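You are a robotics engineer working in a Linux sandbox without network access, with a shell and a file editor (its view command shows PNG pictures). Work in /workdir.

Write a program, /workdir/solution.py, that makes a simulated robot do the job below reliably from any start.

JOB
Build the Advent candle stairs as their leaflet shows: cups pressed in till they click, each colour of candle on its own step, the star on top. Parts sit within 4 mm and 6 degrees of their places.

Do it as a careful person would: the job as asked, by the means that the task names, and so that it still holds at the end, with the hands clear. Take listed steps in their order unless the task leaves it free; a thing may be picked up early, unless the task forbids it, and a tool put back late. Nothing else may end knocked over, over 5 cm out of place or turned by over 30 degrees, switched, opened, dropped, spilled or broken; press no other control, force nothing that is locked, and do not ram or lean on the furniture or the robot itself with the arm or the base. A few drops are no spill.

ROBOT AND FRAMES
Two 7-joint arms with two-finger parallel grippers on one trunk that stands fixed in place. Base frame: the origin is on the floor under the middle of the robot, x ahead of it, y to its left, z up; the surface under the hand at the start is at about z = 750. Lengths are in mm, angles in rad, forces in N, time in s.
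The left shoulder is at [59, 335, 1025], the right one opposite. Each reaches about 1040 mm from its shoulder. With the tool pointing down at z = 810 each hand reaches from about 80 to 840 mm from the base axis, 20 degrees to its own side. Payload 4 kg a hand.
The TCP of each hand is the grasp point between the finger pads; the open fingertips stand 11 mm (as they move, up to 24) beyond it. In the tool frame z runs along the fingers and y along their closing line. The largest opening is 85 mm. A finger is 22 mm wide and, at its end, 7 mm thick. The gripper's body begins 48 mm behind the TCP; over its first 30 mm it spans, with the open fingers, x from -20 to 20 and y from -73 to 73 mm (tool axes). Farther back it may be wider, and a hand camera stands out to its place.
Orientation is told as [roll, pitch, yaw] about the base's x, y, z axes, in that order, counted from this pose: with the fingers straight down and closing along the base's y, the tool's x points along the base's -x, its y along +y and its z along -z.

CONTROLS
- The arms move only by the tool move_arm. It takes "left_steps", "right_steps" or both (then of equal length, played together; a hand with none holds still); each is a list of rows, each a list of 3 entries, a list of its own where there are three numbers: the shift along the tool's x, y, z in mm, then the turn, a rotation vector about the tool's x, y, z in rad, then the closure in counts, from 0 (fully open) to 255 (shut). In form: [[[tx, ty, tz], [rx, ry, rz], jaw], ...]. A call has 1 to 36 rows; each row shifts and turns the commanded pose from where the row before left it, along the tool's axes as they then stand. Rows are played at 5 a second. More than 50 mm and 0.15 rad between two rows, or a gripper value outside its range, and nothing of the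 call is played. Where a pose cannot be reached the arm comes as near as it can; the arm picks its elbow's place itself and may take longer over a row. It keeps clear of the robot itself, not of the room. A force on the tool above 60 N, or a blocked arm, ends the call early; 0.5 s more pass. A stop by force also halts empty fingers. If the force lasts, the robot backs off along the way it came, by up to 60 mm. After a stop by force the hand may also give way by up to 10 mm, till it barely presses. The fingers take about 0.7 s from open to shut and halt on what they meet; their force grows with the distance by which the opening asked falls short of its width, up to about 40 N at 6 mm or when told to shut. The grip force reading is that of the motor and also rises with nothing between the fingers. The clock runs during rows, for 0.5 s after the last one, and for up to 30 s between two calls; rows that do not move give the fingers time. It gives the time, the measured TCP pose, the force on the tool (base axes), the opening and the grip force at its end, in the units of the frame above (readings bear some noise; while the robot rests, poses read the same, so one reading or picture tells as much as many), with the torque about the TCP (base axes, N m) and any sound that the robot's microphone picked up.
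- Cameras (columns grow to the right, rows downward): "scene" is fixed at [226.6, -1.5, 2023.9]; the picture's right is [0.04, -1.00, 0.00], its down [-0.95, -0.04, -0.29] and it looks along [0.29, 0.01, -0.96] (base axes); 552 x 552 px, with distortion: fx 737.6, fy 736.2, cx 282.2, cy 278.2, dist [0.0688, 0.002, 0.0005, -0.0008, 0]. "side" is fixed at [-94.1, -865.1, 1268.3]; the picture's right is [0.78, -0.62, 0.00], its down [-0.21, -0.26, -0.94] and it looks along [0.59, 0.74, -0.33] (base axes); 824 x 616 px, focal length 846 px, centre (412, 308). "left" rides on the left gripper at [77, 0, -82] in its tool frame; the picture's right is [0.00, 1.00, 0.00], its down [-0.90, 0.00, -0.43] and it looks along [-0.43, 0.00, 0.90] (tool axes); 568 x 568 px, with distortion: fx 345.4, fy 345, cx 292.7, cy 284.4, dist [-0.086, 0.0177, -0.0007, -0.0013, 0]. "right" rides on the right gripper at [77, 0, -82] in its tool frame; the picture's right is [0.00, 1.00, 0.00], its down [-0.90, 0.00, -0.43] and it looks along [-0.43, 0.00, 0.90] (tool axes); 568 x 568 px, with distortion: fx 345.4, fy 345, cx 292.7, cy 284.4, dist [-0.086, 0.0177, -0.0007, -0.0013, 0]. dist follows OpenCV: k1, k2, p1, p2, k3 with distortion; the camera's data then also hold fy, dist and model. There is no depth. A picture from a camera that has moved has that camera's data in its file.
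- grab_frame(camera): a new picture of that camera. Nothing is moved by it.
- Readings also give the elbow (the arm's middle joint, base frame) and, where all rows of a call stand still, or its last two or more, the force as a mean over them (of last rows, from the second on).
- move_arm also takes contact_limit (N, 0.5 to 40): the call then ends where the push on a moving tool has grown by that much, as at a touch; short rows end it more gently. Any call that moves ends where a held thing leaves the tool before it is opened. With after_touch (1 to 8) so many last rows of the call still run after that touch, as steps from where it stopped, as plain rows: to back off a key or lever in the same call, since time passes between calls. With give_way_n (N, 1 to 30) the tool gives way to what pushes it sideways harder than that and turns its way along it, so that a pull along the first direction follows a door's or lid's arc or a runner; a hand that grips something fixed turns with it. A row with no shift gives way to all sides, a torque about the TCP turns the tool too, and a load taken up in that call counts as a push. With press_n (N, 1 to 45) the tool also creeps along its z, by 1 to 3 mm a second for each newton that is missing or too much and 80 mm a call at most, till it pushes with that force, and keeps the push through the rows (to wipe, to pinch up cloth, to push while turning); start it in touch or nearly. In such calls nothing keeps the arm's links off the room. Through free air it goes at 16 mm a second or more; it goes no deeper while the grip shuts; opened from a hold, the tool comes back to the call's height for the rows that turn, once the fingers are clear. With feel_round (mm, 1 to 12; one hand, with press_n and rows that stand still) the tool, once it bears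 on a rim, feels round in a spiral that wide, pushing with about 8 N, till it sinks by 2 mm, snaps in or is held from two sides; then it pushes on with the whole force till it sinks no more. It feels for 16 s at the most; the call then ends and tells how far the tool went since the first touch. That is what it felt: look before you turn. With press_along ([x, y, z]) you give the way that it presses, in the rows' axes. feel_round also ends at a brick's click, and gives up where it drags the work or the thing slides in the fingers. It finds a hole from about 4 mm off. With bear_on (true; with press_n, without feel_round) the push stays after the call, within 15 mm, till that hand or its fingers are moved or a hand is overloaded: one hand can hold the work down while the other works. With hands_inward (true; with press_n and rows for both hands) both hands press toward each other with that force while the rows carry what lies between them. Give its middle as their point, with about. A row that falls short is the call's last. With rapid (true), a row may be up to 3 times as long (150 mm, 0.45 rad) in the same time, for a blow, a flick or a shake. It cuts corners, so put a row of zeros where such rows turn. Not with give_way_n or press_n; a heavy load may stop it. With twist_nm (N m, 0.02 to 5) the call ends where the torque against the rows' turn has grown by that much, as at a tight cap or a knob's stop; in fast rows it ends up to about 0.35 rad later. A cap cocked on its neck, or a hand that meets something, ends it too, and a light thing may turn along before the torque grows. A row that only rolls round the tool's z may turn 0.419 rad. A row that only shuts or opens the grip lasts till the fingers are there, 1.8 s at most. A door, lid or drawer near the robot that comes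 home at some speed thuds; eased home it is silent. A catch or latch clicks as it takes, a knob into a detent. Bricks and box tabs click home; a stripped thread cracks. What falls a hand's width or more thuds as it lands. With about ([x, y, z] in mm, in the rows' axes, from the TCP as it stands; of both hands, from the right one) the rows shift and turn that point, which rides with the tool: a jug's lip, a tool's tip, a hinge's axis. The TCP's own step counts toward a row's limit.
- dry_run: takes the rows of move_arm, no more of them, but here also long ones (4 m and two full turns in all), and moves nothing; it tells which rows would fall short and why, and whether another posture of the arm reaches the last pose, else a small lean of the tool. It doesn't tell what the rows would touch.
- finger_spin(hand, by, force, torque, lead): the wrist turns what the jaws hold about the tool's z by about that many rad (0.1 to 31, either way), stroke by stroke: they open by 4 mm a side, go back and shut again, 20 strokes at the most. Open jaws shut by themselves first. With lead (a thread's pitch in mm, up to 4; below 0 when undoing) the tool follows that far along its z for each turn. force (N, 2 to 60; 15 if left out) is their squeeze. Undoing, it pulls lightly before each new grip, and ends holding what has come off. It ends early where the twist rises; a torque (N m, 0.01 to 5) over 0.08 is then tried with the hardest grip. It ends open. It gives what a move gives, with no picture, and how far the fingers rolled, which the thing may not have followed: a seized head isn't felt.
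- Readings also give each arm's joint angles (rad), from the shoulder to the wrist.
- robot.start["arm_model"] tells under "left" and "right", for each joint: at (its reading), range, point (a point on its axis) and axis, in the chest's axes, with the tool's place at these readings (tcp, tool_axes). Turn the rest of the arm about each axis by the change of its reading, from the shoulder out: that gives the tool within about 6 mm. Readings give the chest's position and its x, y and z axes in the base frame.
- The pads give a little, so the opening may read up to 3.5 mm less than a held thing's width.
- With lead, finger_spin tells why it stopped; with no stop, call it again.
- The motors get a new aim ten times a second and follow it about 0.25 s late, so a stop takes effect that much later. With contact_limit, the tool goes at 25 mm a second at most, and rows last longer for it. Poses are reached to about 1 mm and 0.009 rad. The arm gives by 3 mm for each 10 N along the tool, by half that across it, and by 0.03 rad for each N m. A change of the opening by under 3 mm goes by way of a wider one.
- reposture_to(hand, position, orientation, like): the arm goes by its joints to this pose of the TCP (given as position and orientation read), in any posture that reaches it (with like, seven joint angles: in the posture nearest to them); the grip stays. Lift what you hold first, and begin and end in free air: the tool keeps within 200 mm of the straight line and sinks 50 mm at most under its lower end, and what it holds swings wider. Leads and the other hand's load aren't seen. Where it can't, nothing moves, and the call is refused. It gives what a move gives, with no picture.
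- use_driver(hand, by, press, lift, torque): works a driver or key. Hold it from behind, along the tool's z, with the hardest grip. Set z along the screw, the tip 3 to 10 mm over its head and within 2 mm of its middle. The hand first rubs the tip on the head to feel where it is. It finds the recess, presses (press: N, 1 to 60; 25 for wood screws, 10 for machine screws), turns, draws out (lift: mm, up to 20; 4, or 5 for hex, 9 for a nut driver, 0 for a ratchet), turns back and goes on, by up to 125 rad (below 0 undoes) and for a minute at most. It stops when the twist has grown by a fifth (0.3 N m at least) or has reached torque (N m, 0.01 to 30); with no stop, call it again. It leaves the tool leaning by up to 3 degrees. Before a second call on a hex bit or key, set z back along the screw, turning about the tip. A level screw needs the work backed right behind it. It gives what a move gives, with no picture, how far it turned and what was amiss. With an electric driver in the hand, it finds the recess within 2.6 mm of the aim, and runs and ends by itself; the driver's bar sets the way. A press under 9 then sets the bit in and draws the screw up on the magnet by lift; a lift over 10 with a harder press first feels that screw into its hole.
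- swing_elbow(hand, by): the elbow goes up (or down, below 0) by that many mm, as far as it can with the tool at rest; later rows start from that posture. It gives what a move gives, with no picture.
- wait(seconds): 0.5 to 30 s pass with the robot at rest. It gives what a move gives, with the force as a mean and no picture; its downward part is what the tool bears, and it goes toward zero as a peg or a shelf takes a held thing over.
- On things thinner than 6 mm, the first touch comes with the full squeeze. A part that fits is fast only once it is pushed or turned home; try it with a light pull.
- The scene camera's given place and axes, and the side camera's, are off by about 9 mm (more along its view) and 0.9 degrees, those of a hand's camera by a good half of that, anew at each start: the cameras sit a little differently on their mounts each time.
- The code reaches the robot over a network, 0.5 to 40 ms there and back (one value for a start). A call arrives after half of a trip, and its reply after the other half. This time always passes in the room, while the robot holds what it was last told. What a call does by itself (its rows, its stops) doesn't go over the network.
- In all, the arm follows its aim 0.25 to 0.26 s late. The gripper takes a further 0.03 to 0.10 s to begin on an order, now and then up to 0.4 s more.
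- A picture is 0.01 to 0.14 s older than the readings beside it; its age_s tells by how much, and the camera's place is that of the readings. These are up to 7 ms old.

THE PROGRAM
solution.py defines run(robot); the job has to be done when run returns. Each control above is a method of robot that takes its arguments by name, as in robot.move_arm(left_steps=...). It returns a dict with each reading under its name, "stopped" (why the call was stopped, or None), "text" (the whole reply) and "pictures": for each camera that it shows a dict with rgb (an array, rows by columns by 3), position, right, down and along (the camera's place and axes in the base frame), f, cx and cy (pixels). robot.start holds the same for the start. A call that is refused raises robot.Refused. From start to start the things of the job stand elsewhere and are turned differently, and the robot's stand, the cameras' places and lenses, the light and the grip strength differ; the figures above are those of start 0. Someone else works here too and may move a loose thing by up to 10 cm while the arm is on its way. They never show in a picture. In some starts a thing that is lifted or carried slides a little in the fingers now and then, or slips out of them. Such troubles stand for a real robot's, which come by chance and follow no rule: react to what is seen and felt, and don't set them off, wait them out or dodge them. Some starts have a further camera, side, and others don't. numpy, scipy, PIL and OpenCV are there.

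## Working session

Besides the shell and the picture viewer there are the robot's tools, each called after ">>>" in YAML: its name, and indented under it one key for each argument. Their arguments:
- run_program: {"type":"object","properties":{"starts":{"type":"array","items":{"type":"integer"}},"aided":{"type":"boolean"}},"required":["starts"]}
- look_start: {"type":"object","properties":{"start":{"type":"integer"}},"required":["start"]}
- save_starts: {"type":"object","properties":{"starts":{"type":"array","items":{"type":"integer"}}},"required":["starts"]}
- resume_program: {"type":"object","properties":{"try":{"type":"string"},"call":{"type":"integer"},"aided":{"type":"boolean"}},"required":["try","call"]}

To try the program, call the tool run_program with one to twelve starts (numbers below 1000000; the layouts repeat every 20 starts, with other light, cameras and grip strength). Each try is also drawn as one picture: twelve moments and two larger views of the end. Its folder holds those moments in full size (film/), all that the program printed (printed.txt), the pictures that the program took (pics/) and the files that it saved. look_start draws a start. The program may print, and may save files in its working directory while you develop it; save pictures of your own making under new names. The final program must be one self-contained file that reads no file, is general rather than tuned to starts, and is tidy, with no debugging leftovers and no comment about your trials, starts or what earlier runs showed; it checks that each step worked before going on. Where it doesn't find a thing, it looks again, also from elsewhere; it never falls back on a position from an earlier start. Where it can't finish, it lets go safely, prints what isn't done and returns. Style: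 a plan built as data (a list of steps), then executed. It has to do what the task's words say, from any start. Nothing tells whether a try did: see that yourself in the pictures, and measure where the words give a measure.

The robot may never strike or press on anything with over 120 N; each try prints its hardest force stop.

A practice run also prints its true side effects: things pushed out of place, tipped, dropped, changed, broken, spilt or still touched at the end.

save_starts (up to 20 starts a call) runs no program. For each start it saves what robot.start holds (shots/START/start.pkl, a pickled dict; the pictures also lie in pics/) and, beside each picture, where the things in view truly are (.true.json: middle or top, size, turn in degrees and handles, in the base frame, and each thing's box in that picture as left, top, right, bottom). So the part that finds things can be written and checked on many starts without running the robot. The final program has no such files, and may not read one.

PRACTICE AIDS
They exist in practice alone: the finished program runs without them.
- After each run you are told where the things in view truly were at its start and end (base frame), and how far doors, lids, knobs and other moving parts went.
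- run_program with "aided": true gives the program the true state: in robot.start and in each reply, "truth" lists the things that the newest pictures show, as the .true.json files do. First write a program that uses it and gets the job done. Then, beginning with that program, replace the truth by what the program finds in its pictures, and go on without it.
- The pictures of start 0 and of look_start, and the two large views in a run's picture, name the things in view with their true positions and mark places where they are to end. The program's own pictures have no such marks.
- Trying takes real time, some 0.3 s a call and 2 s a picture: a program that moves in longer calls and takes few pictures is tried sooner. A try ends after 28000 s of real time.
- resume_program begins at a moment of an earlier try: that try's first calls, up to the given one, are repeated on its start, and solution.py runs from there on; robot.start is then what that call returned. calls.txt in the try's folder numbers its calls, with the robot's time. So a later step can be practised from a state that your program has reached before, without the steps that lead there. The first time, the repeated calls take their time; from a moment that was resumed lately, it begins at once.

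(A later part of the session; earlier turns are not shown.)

View /workdir/my/scenes0.png

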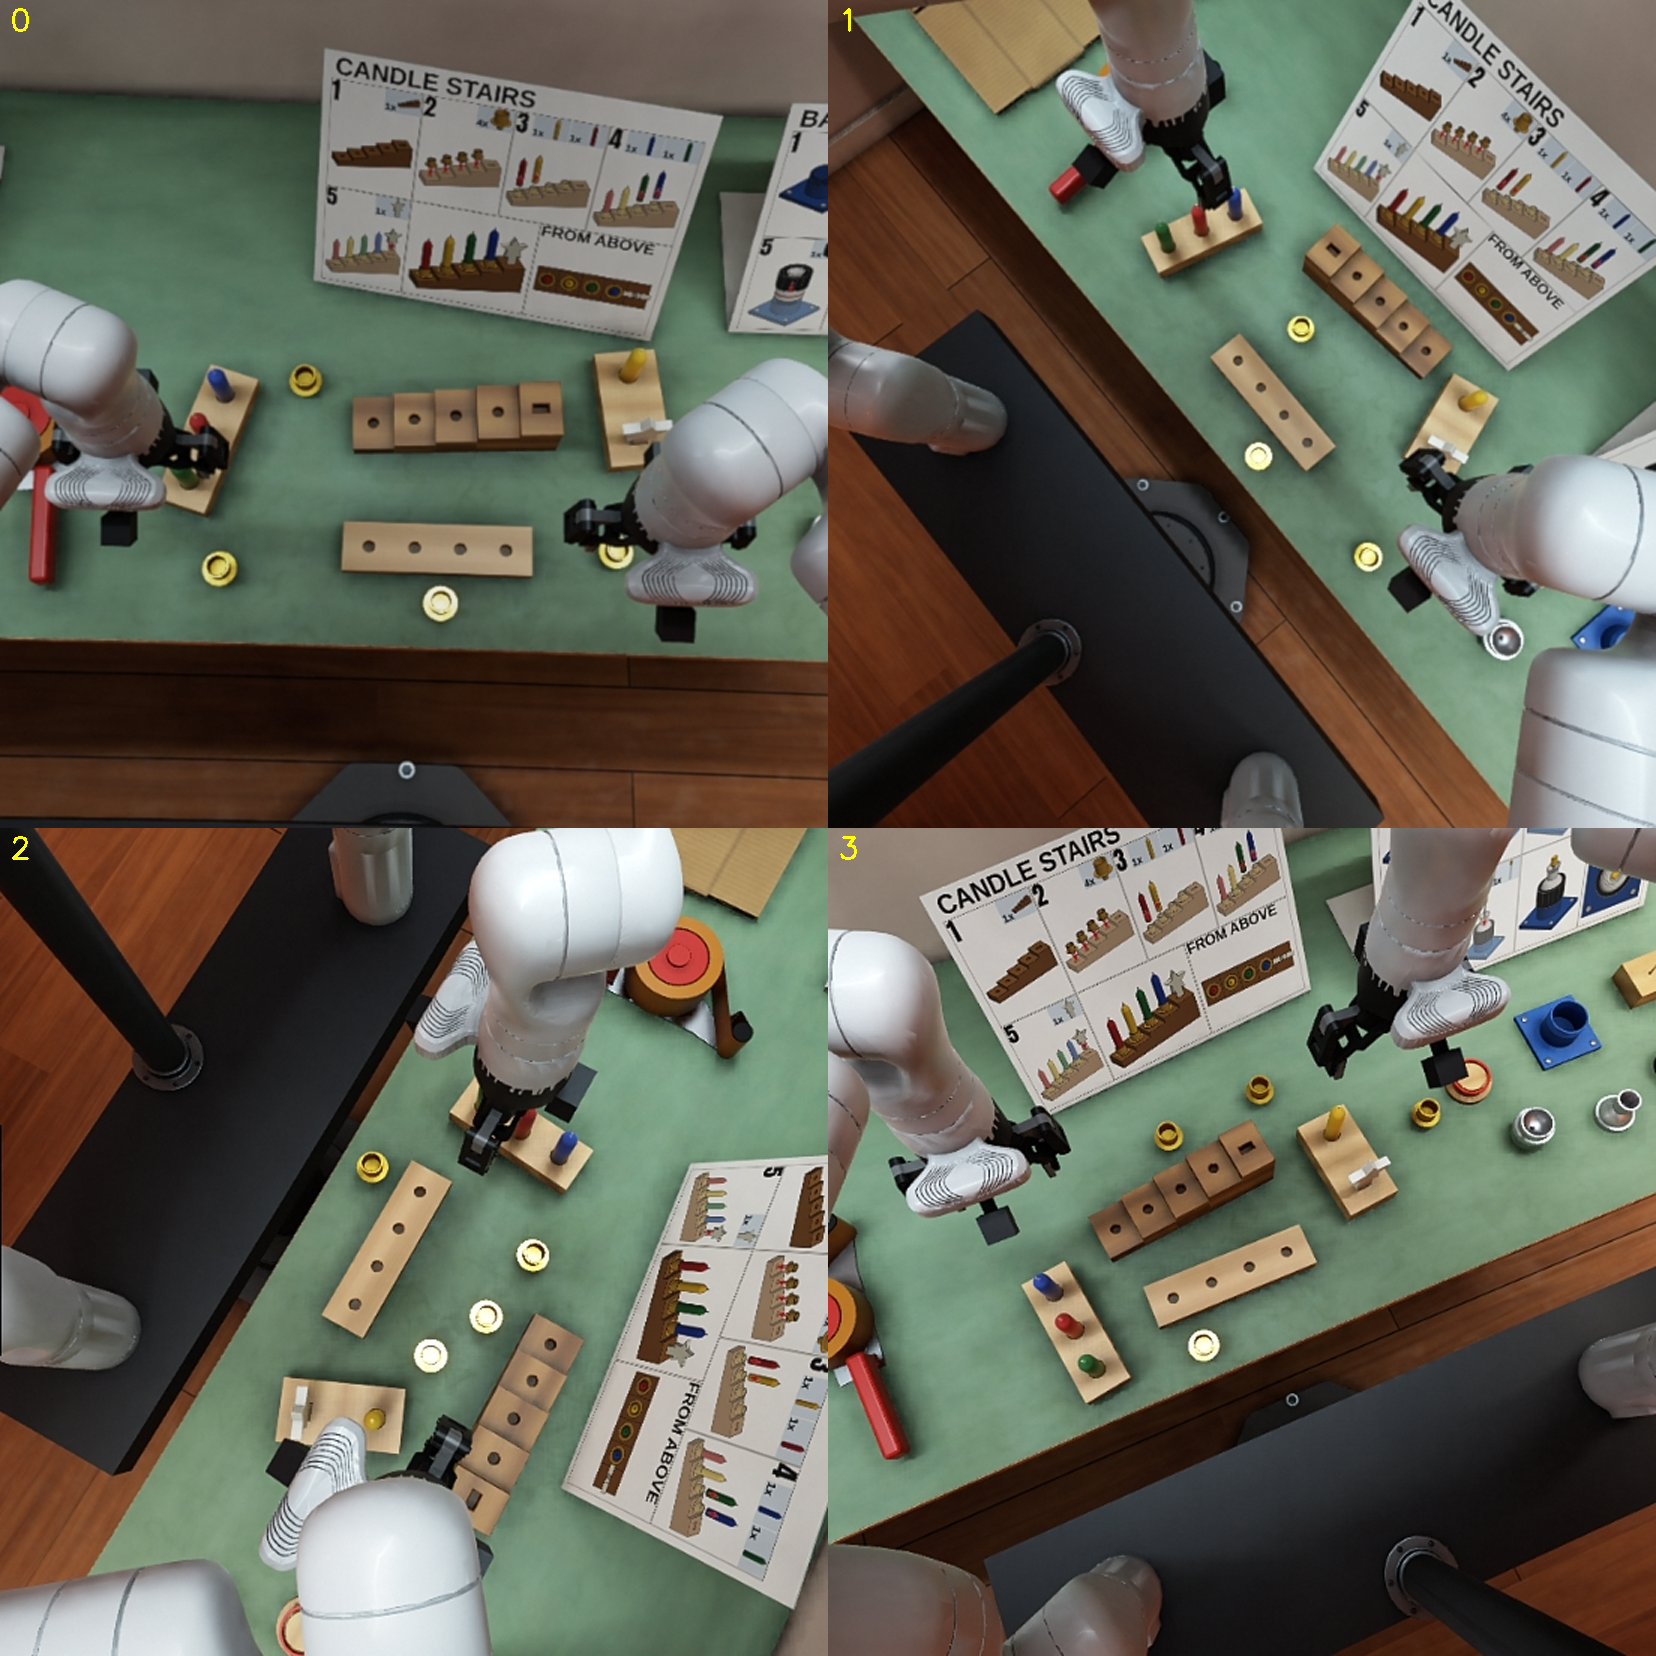

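View /workdir/my/scenes1.png

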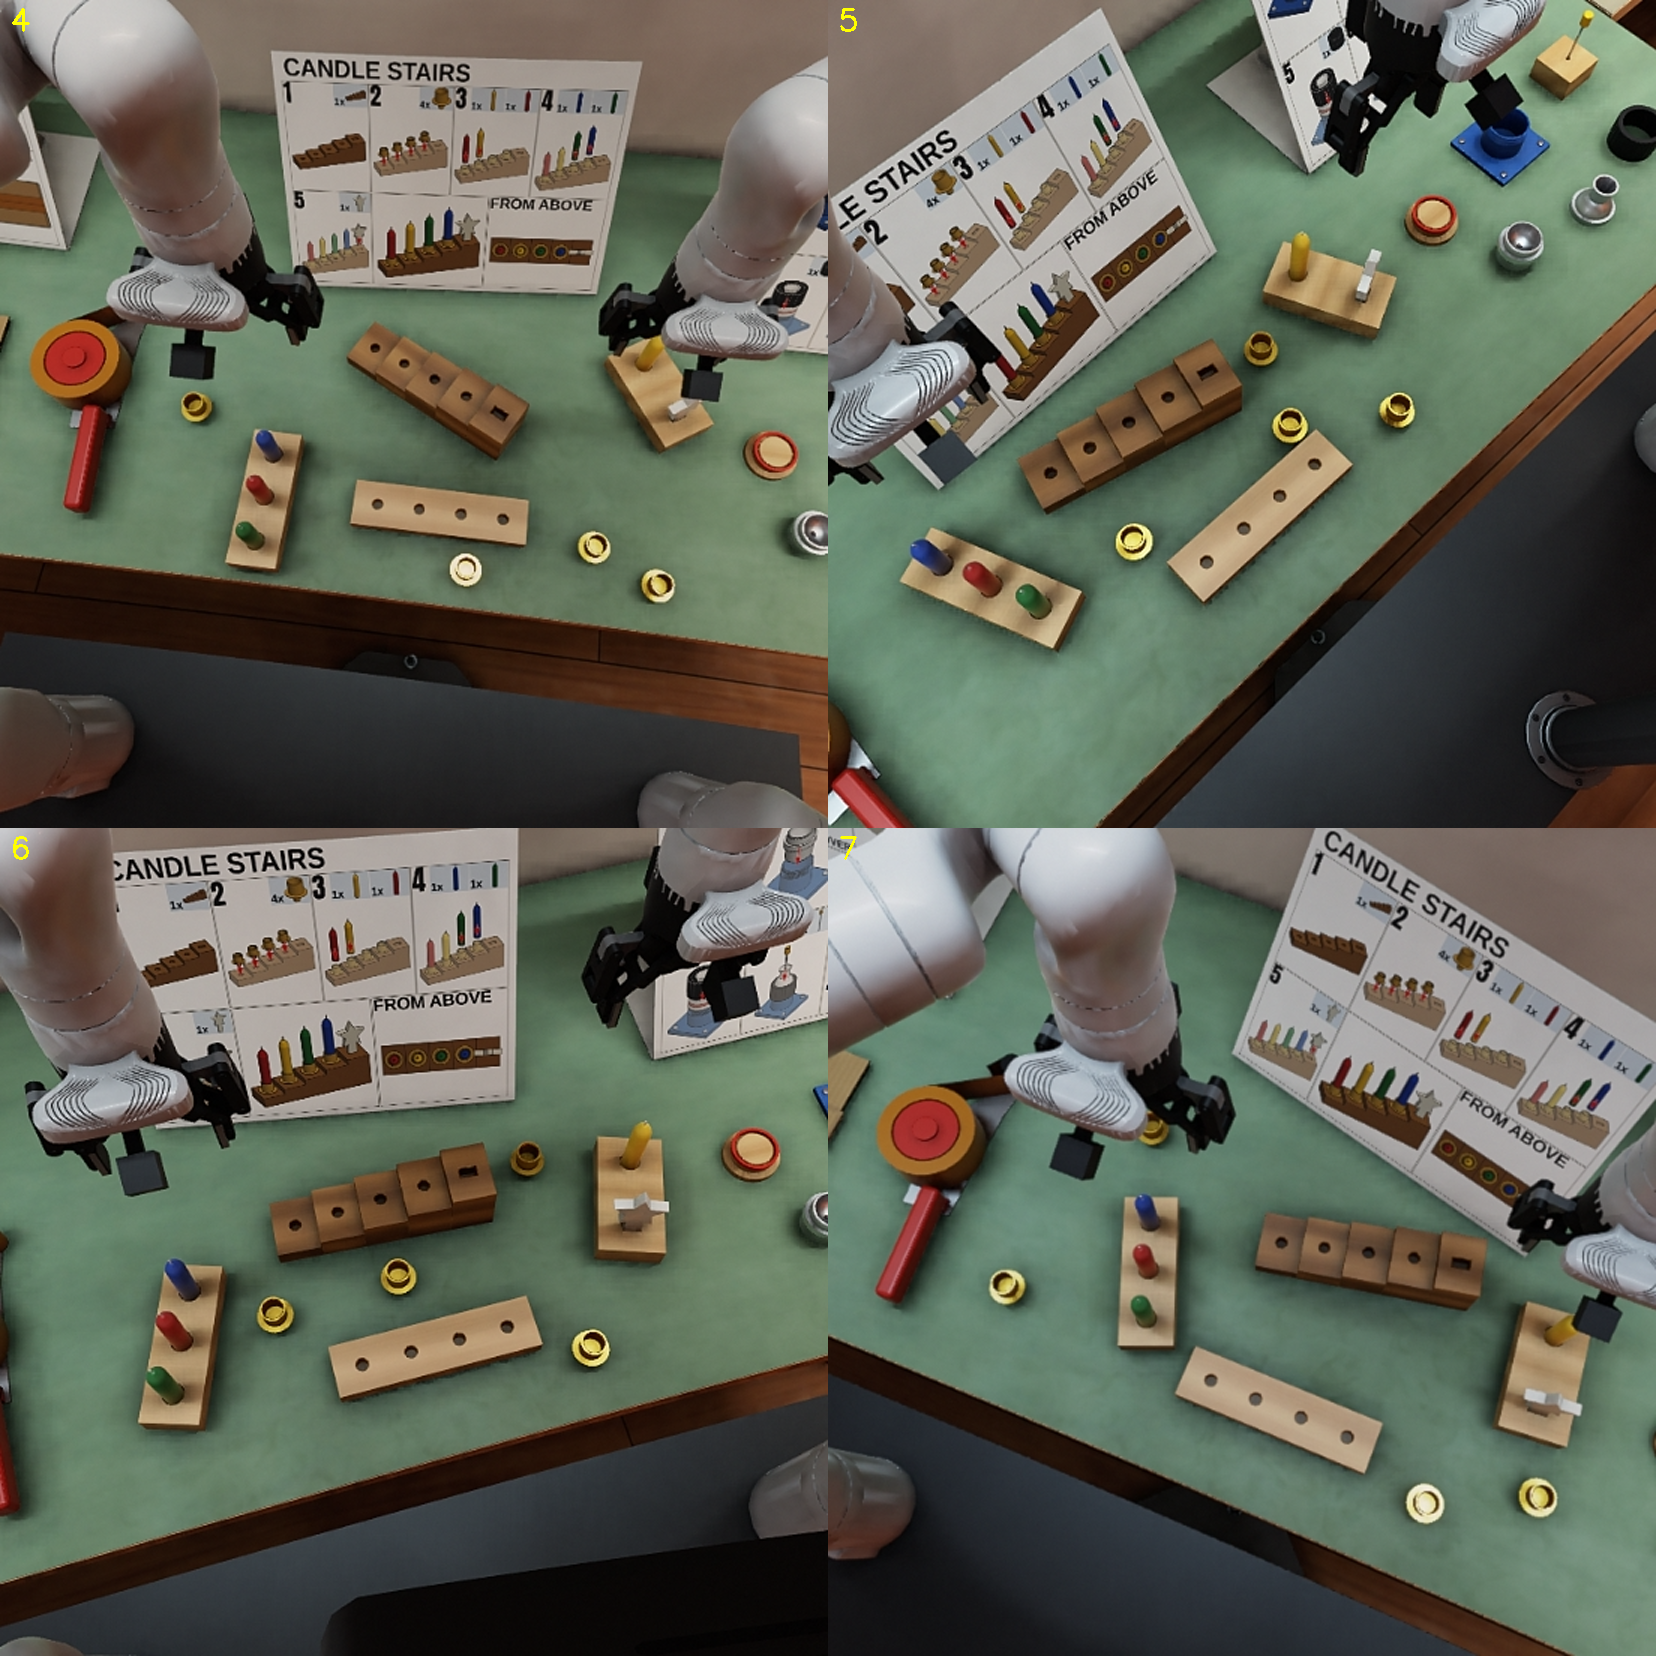

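View /workdir/my/scenes2.png

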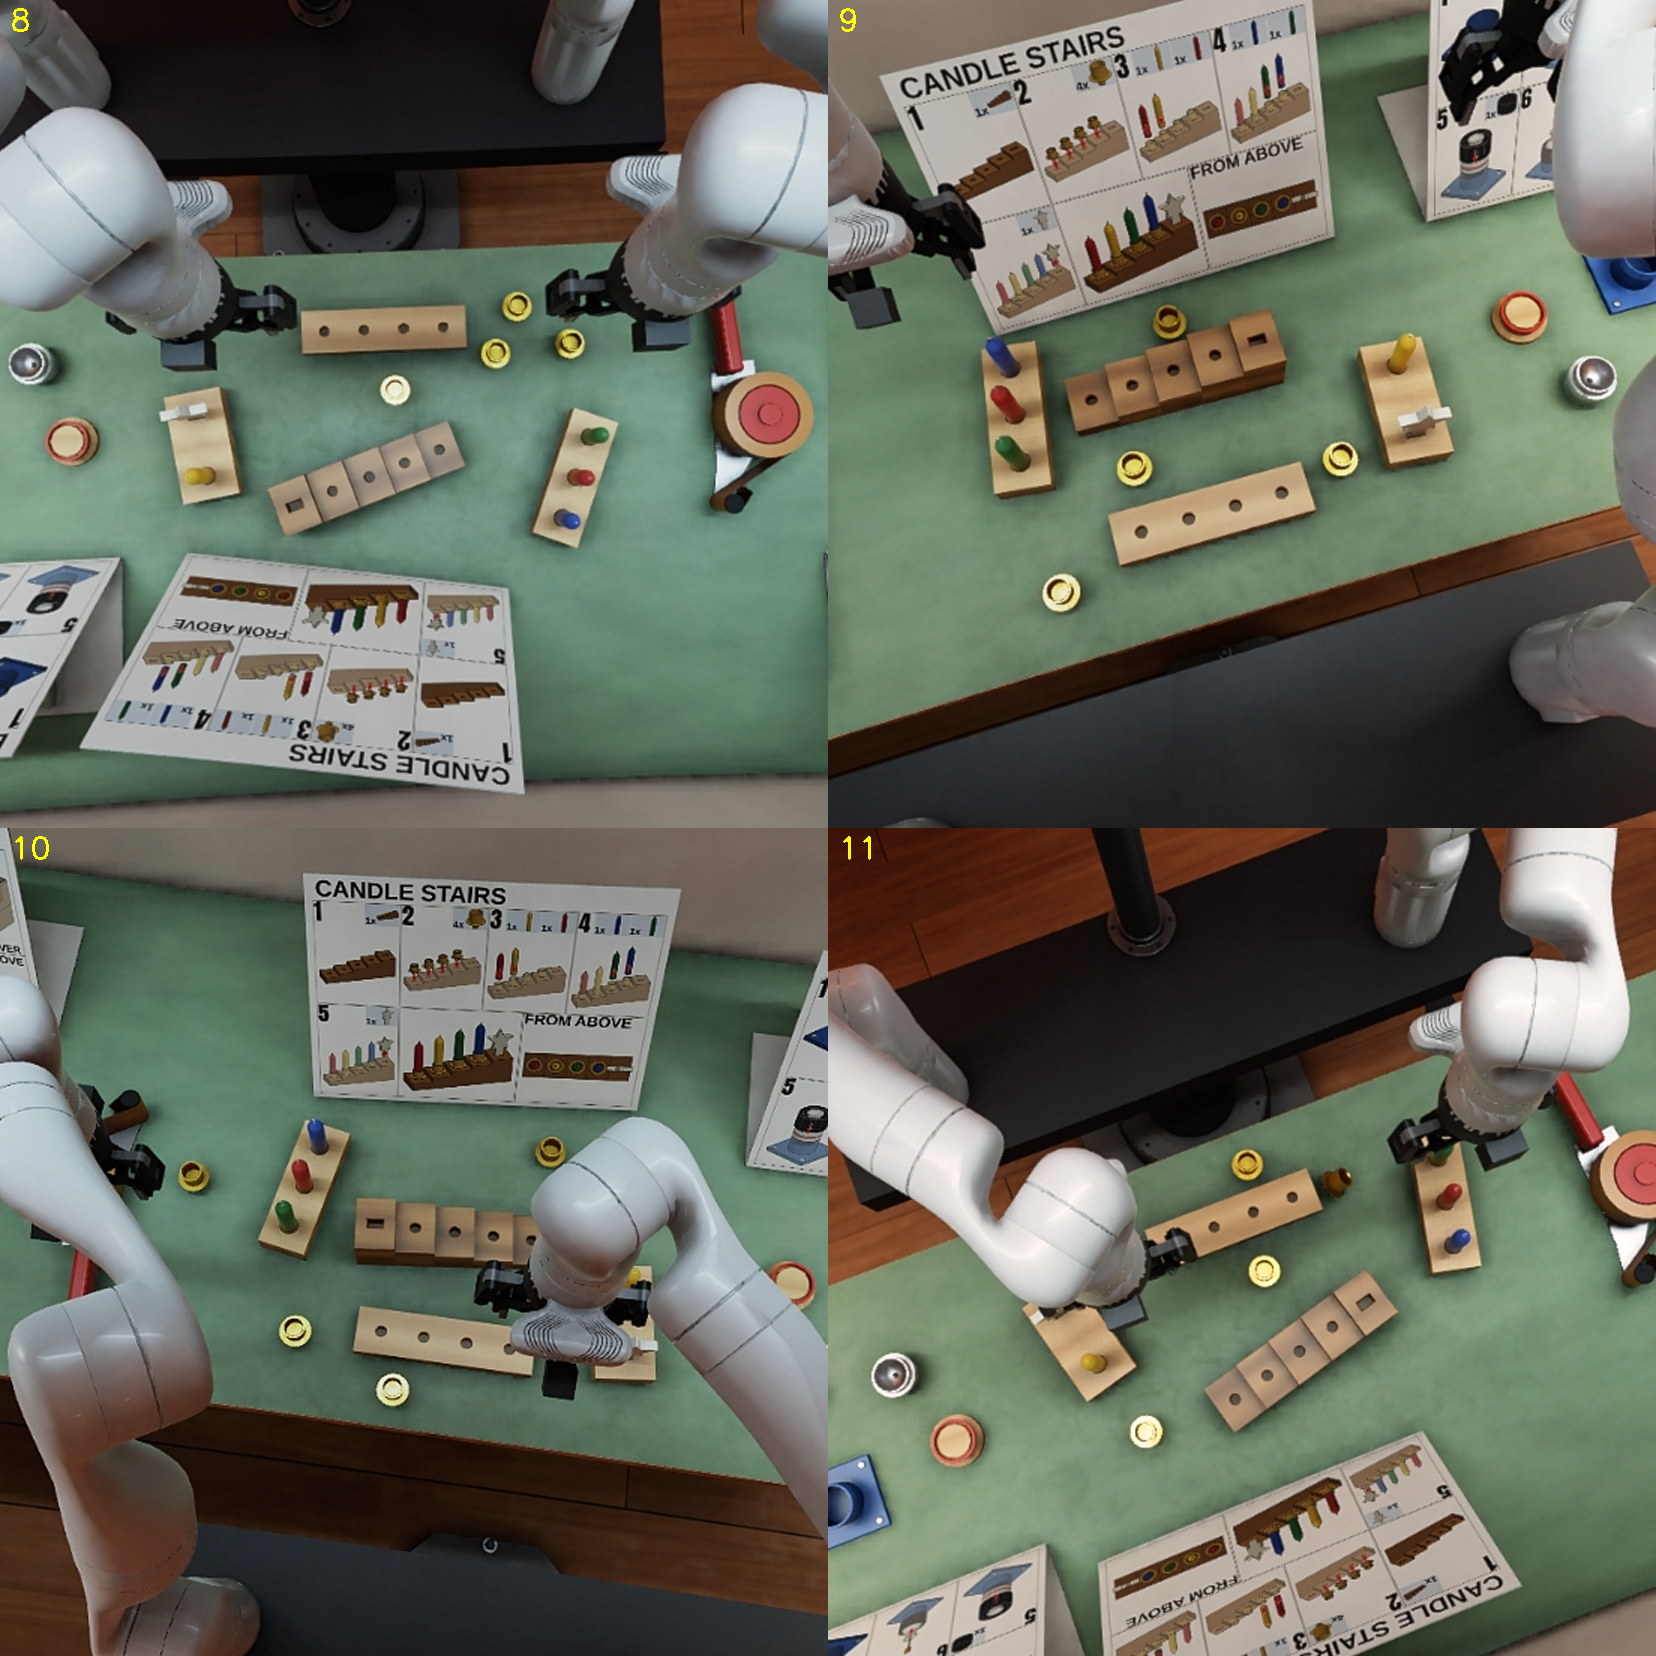

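```bash
cd /workdir; cat > my/t.py <<'E'
import pickle,cv2,numpy as np,json
ims=[]
for s in range(20):
    st=pickle.load(open(f'shots/{s}/start.pkl','rb'))
    for c in st['pictures']:
        T=json.load(open(f'shots/{s}/pics/000_{c}.true.json'))['things']
        for t in T:
            if t['name']=='candle cup' and t['tilt']!=0:
                print(s,c,t)
                if 'box' in t:
                    l,tp,r,b=t['box']; cx,cy=(l+r)//2,(tp+b)//2
                    im=cv2.copyMakeBorder(st['pictures'][c]['rgb'],60,60,60,60,0)[cy+20:cy+100,cx+20:cx+100]
                    im=cv2.resize(im,(320,320),interpolation=cv2.INTER_CUBIC)
                    cv2.putText(im,f'{s} {c}',(5,20),0,.7,(255,255,0),2)
                    ims.append(im)
while len(ims)%4: ims.append(np.zeros_like(ims[0]))
cv2.imwrite('my/t.png',np.vstack([np.hstack(ims[i:i+4]) for i in range(0,len(ims),4)])[...,::-1])
names=set()
for s in range(20):
    for c in ('scene','left','right','side'):
        for t in json.load(open(f'shots/{s}/pics/000_{c}.true.json'))['things']:
            names.add(t['name'])
            if 'candle stairs leaf' in t['name']: print(s,t['centre'],t['size'],t['yaw'],t['tilt'],t['foot_top_z']);
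print(names)
ims=[]
for s in range(12,20):
    st=pickle.load(open(f'shots/{s}/start.pkl','rb'))
    im=st['pictures']['scene']['rgb'].copy()
    cv2.putText(im,str(s),(10,30),0,1,(255,255,0),2)
    ims.append(im)
ims.append(np.zeros_like(im))
cv2.imwrite('my/t2.png',np.vstack([np.hstack(ims[i:i+3]) for i in range(0,len(ims),3)])[...,::-1])
E
python3 my/t.py | uniq
```

```text
11 scene {'name': 'candle cup', 'centre': [362.0, 105.0, 766.0], 'size': [38.0, 38.0, 36.0], 'yaw': -129.0, 'tilt': 47, 'foot_top_z': [734.0, 797.0], 'box': [329, 226, 350, 247]}
11 right {'name': 'candle cup', 'centre': [362.0, 105.0, 766.0], 'size': [38.0, 38.0, 36.0], 'yaw': -129.0, 'tilt': 47, 'foot_top_z': [734.0, 797.0], 'box': [499, 114, 540, 152]}
11 left {'name': 'candle cup', 'centre': [362.0, 105.0, 766.0], 'size': [38.0, 38.0, 36.0], 'yaw': -129.0, 'tilt': 47, 'foot_top_z': [734.0, 797.0], 'box': [208, 124, 242, 158]}
11 side {'name': 'candle cup', 'centre': [362.0, 105.0, 766.0], 'size': [38.0, 38.0, 36.0], 'yaw': -129.0, 'tilt': 47, 'foot_top_z': [734.0, 797.0], 'box': [182, 408, 217, 436]}
12 scene {'name': 'candle cup', 'centre': [445.0, -53.0, 766.0], 'size': [38.0, 38.0, 36.0], 'yaw': 92.0, 'tilt': 47, 'foot_top_z': [737.0, 794.0], 'box': [298, 234, 320, 256]}
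12 right {'name': 'candle cup', 'centre': [445.0, -53.0, 766.0], 'size': [38.0, 38.0, 36.0], 'yaw': 92.0, 'tilt': 47, 'foot_top_z': [737.0, 794.0], 'box': [461, 154, 497, 191]}
12 left {'name': 'candle cup', 'centre': [445.0, -53.0, 766.0], 'size': [38.0, 38.0, 36.0], 'yaw': 92.0, 'tilt': 47, 'foot_top_z': [737.0, 794.0], 'box': [100, 190, 135, 224]}
12 side {'name': 'candle cup', 'centre': [445.0, -53.0, 766.0], 'size': [38.0, 38.0, 36.0], 'yaw': 92.0, 'tilt': 47, 'foot_top_z': [737.0, 794.0], 'box': [421, 368, 447, 395]}
13 scene {'name': 'candle cup', 'centre': [342.0, -49.0, 766.0], 'size': [38.0, 38.0, 36.0], 'yaw': 59.0, 'tilt': 47, 'foot_top_z': [734.0, 797.0], 'box': [259, 368, 283, 393]}
13 right {'name': 'candle cup', 'centre': [342.0, -49.0, 766.0], 'size': [38.0, 38.0, 36.0], 'yaw': 59.0, 'tilt': 47, 'foot_top_z': [734.0, 797.0], 'box': [487, 50, 531, 93]}
13 left {'name': 'candle cup', 'centre': [342.0, -49.0, 766.0], 'size': [38.0, 38.0, 36.0], 'yaw': 59.0, 'tilt': 47, 'foot_top_z': [734.0, 797.0], 'box': [97, 79, 138, 122]}
13 side {'name': 'candle cup', 'centre': [342.0, -49.0, 766.0], 'size': [38.0, 38.0, 36.0], 'yaw': 59.0, 'tilt': 47, 'foot_top_z': [734.0, 797.0], 'box': [568, 461, 613, 506]}
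18 scene {'name': 'candle cup', 'centre': [359.0, -84.0, 766.0], 'size': [38.0, 38.0, 36.0], 'yaw': 163.0, 'tilt': 47, 'foot_top_z': [737.0, 794.0], 'box': [309, 329, 335, 354]}
18 right {'name': 'candle cup', 'centre': [359.0, -84.0, 766.0], 'size': [38.0, 38.0, 36.0], 'yaw': 163.0, 'tilt': 47, 'foot_top_z': [737.0, 794.0], 'box': [442, 58, 487, 103]}
18 left {'name': 'candle cup', 'centre': [359.0, -84.0, 766.0], 'size': [38.0, 38.0, 36.0], 'yaw': 163.0, 'tilt': 47, 'foot_top_z': [737.0, 794.0], 'box': [-5, -7, 50, 48]}
18 side {'name': 'candle cup', 'centre': [359.0, -84.0, 766.0], 'size': [38.0, 38.0, 36.0], 'yaw': 163.0, 'tilt': 47, 'foot_top_z': [737.0, 794.0], 'box': [480, 379, 512, 403]}
2 [695.0, -5.0, 883.0] [420.0, 193.0, 265.0] -85.0 0 [750.0, 1015.0]
5 [673.0, 96.0, 883.0] [420.0, 193.0, 265.0] -87.0 0 [750.0, 1015.0]
7 [725.0, -45.0, 883.0] [420.0, 193.0, 265.0] -105.0 0 [750.0, 1015.0]
9 [690.0, -50.0, 883.0] [420.0, 193.0, 265.0] -87.0 0 [750.0, 1015.0]
11 [781.0, -119.0, 883.0] [420.0, 193.0, 265.0] -89.0 0 [750.0, 1015.0]
15 [726.0, -82.0, 883.0] [420.0, 193.0, 265.0] -82.0 0 [750.0, 1015.0]
16 [748.0, 4.0, 883.0] [420.0, 193.0, 265.0] -93.0 0 [750.0, 1015.0]
17 [712.0, 14.0, 883.0] [420.0, 193.0, 265.0] -89.0 0 [750.0, 1015.0]
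18 [754.0, 112.0, 883.0] [420.0, 193.0, 265.0] -90.0 0 [750.0, 1015.0]
{'wooden star', 'cup block', 'red tape gun', 'seal rest', 'star block', 'lower mould half', 'ball mould leaflet', 'candle block', 'advent candle', 'stepped holder', 'brown carton right wall', 'brown carton right bottom flap', 'mould seal', 'candle cup', 'candle stairs leaflet'}
```

View /workdir/my/t.png

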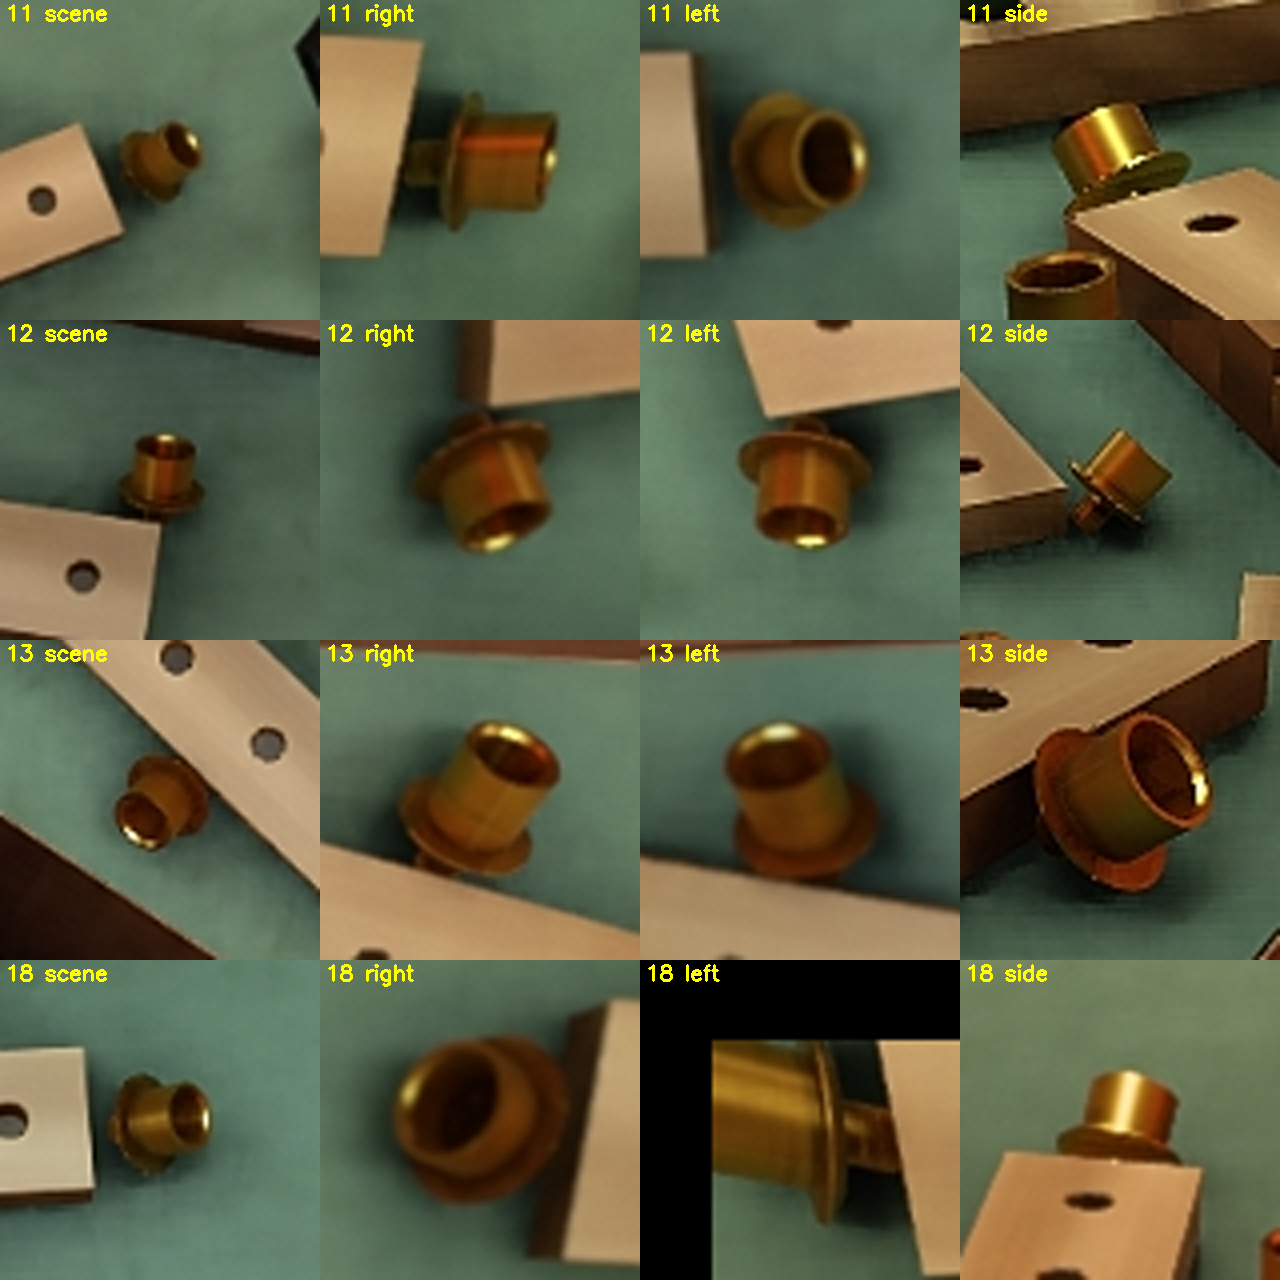

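View /workdir/my/t2.png

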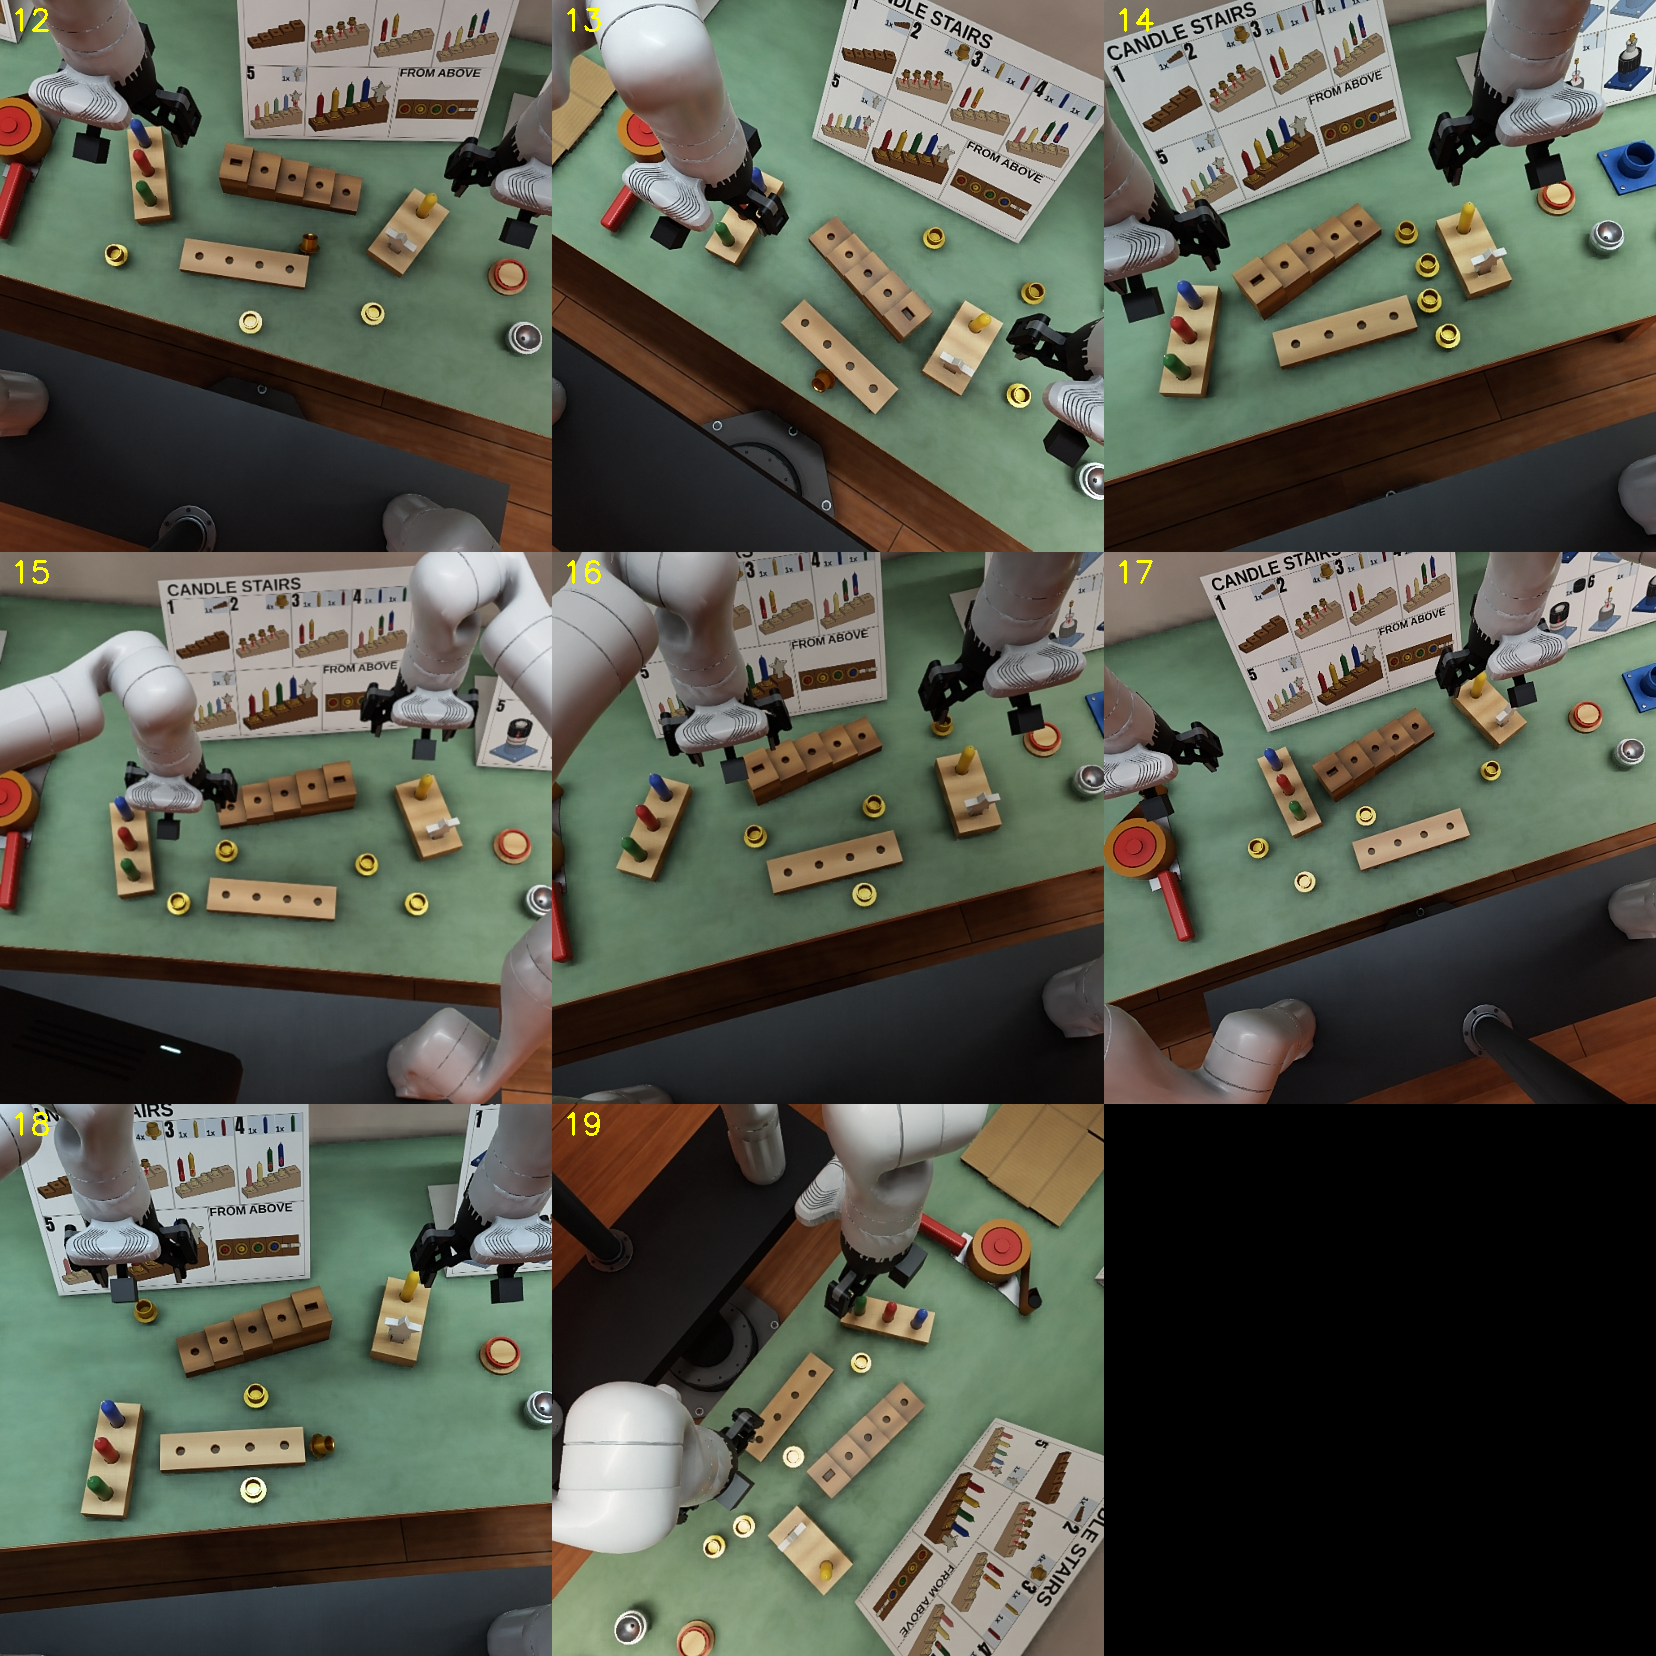

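```bash
cd /workdir; cat > my/base.py <<'E'
import numpy as np, cv2, pickle, time
from scipy.spatial.transform import Rotation as Rot
DOWN=np.diag([-1.,1.,-1.])
def ori(rpy): return Rot.from_euler('xyz',rpy).as_matrix()@DOWN
class H:
    def __init__(s,robot,name):
        s.r=robot; s.n=name; s.last=robot.start
        s.p=np.array(robot.start[name+'_position'],float); s.R=ori(robot.start[name+'_orientation']); s.jaw=0
    def meas(s): return np.array(s.last[s.n+'_position'],float), ori(s.last[s.n+'_orientation'])
    def rows(s,p,R,step=45,jaw=None,still=0):
        jaw=s.jaw if jaw is None else jaw
        rv=Rot.from_matrix(s.R.T@R).as_rotvec()
        n=int(max(1,np.ceil(np.linalg.norm(p-s.p)/step),np.ceil(np.linalg.norm(rv)/0.14)))
        rows=[];Rc=s.R
        for i in range(n):
            rows.append([(Rc.T@((p-s.p)/n)).tolist(),(rv/n).tolist(),jaw]); Rc=Rc@Rot.from_rotvec(rv/n).as_matrix()
        return rows+[[[0,0,0],[0,0,0],jaw]]*still
    def go(s,p=None,R=None,step=45,jaw=None,still=0,show=False,**kw):
        p=s.p if p is None else np.array(p,float); R=s.R if R is None else R
        rows=s.rows(p,R,step,jaw,still)
        t=time.time()
        s.last=s.r.move_arm(**{s.n+'_steps':rows},**kw)
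        s.jaw=rows[-1][2]; s.p=p; s.R=R
        L=s.last;n=s.n
        print(f"{n} t={L['t']} aim {np.round(p,1)} got {L[n+'_position']} {L[n+'_orientation']} F{L[n+'_wrist_force']} w{L[n+'_gripper_width']} g{L[n+'_finger_force']} stop={L['stopped']} pics={list(L.get('pictures',{}))} real {time.time()-t:.1f}")
        if show: print(L['text'], [k for k in L])
        if L['stopped'] or kw: s.p,_=s.meas()
        return L
SHOTS=[]
def shot(robot,cam,tag=''):
    r=robot.grab_frame(camera=cam)
    SHOTS.append((tag,cam,r)); return r
def dump(): pickle.dump(SHOTS,open('shots.pkl','wb'))
E
cat my/base.py > solution.py; cat >> solution.py <<'E'
def run(robot):
    print([a for a in dir(robot) if not a.startswith('_')])
    T=robot.start['truth']; print(type(T), T[:1] if isinstance(T,list) else T)
    L=H(robot,'left'); R=H(robot,'right')
    R.go([400,-380,1080],show=True)
    r=shot(robot,'scene'); print(r['text'],list(r))
    print(robot.dry_run(left_steps=[[[-100,-300,100],[0,0,0],0]]))
    print(robot.dry_run(left_steps=[[[-100,-600,100],[0,0,0],0]]))
    print(robot.dry_run(left_steps=[[[0,0,0],[0,0,1.0],0]]))
    for yaw,p in [(0,[600,0,960]),(0,[590,0,900]),(0,[590,-60,900]),(0.8,[590,0,930]),(1.57,[600,0,930]),(0,[520,0,900])]:
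        L.go(p,ori([0,0,yaw]),still=1); shot(robot,'left','holder')
    L.go([431,216,920],ori([0,0,0]),still=1);shot(robot,'left','cup')
    L.go([431,216,840],still=1);shot(robot,'left','cup')
    L.go([431,216,800],still=1);shot(robot,'left','cup')
    for j in (60,120,180,230,255):
        L.go([431,216,840],jaw=j,still=3);shot(robot,'left','jaw%d'%j)
    L.go([350,150,800],jaw=255,still=1)
    L.go([350,150,750],step=5,contact_limit=3,show=True)
    L.go([350,150,900],jaw=0)
    dump()
E
```

```text
(no output)
```

>>> run_program:
  starts: [0]
  aided: true

```text
start 0: the program ran to its end; ended at 29 s after 36 calls; force stops 0; side effects: none; picture: runs/002_start0/film.png
truly, at the start (base frame, mm): stepped holder middle [611.0, -47.0, 786.0], turned -87.0 degrees; advent candle middle [581.0, 240.0, 808.0], turned 73.0 degrees; advent candle middle [674.0, -251.0, 808.0], turned 97.0 degrees; advent candle middle [528.0, 256.0, 808.0], turned 73.0 degrees; advent candle middle [634.0, 224.0, 808.0], turned 73.0 degrees; wooden star middle [594.0, -261.0, 808.0], turned -83.0 degrees; candle cup middle [659.0, 132.0, 768.0], turned -110.0 degrees; candle cup middle [431.0, 216.0, 768.0], turned -176.0 degrees; candle cup middle [399.0, -35.0, 768.0], turned -101.0 degrees; candle cup middle [464.0, -234.0, 768.0], turned -142.0 degrees; candle block middle [581.0, 240.0, 765.0], turned -107.0 degrees; red tape gun middle [559.0, 437.0, 779.0], turned 5.0 degrees; cup block middle [460.0, -30.0, 761.0], turned -90.0 degrees; star block middle [634.0, -256.0, 765.0], turned -83.0 degrees; lower mould half middle [490.0, -480.0, 770.0], turned 90.0 degrees; mould seal middle [590.0, -440.0, 770.0], turned 90.0 degrees
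truly, at the end (base frame, mm): stepped holder middle [611.0, -47.0, 786.0], turned -87.0 degrees; advent candle middle [581.0, 240.0, 808.0], turned 73.0 degrees; advent candle middle [674.0, -251.0, 808.0], turned 97.0 degrees; advent candle middle [528.0, 256.0, 808.0], turned 73.0 degrees; advent candle middle [634.0, 224.0, 808.0], turned 73.0 degrees; wooden star middle [594.0, -261.0, 808.0], turned -83.0 degrees; candle cup middle [659.0, 132.0, 768.0], turned -110.0 degrees; candle cup middle [431.0, 216.0, 768.0], turned -176.0 degrees; candle cup middle [399.0, -35.0, 768.0], turned -101.0 degrees; candle cup middle [464.0, -234.0, 768.0], turned -142.0 degrees; cup block middle [460.0, -30.0, 761.0], turned -90.0 degrees; candle block middle [581.0, 240.0, 765.0], turned -107.0 degrees; lower mould half middle [490.0, -480.0, 770.0], turned 90.0 degrees; mould seal middle [590.0, -440.0, 770.0], turned 90.0 degrees; seal rest middle [590.0, -440.0, 761.0], turned 90.0 degrees; upper mould half middle [470.0, -600.0, 774.0], turned 90.0 degrees
16. 840.] got [429.6, 214.8, 841.3] [-0.002, 0.0, -0.002] F[0.2, -0.1, -0.2] w45.2 g0.0 stop=None pics=[] real 1.4
left t=21.7 aim [431. 216. 840.] got [429.6, 214.8, 841.3] [-0.002, 0.0, -0.002] F[0.4, 0.1, 0.0] w25.1 g0.2 stop=None pics=[] real 1.2
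left t=23.4 aim [431. 216. 840.] got [429.6, 214.8, 841.3] [-0.002, 0.001, -0.002] F[-0.4, -0.3, 0.5] w9.0 g0.1 stop=None pics=[] real 1.2
left t=25.0 aim [431. 216. 840.] got [429.6, 214.8, 841.3] [-0.002, 0.0, -0.002] F[-0.2, -0.7, -0.4] w0.4 g31.9 stop=None pics=[] real 1.4
left t=26.3 aim [350. 150. 800.] got [347.8, 150.2, 800.2] [0.0, 0.0, -0.001] F[0.0, -0.5, -0.2] w0.4 g32.4 stop=None pics=[] real 1.3
left t=28.2 aim [350. 150. 750.] got [349.6, 150.2, 773.9] [-0.002, 0.0, -0.001] F[0.6, -0.4, 2.0] w0.4 g32.0 stop=stopped in row 7 (left hand): the force on the tool changed by as much as was asked; the commanded pose now lies on the row's line, as far along as the tool got pics=[] real 1.8
t: 28.2
left_position: [349.6, 150.2, 773.9]
left_orientation: [-0.002, 0.0, -0.001]
left_wrist_force: [0.6, -0.4, 2.0]
left_torque: [0.01, -0.02, 0.02]
left_gripper_width: 0.4
left_finger_force: 32.0
left_joint angles: [0.305, 0.611, -0.332, 2.194, 0.485, 0.407, 2.112]
left_elbow: [290.3, 262.7, 1370.1]
right_position: [399.5, -380.0, 1077.7]
right_orientation: [0.002, -0.002, 0.0]
right_wrist_force: [0.1, 0.8, -0.5]
right_torque: [0.03, 0.0, 0.01]
right_gripper_width: 85.4
right_finger_force: 0.1
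right_joint angles: [-1.115, 0.223, -1.173, 1.648, 0.208, 1.408, 3.058]
right_elbow: [90.7, -412.2, 1433.6]
left joints allow a turn about the tool's z of: [1.745, -6.283]
chest position: [-0.1, -0.0, 1024.7]
chest axes: [[1.0, 0.0, 0.0], [0.0, 1.0, 0.0], [0.0, 0.0, 1.0]]
stopped in row 7 (left hand): the force on the tool changed by as much as was asked; the commanded pose now lies on the row's line, as far along as the tool got ['stopped', 'text', 't', 'left_position', 'left_orientation', 'left_wrist_force', 'left_torque', 'left_gripper_width', 'left_finger_force', 'left_joint angles', 'left_elbow', 'right_position', 'right_orientation', 'right_wrist_force', 'right_torque', 'right_gripper_width', 'right_finger_force', 'right_joint angles', 'right_elbow', "left joints allow a turn about the tool's z of", 'chest position', 'chest axes', 'stopped in row 7 (left hand)', 'truth', 'pictures']
left t=29.4 aim [350. 150. 900.] got [350.3, 149.5, 898.6] [-0.003, -0.004, 0.0] F[0.3, 0.4, -0.5] w85.2 g0.1 stop=None pics=[] real 1.0
```

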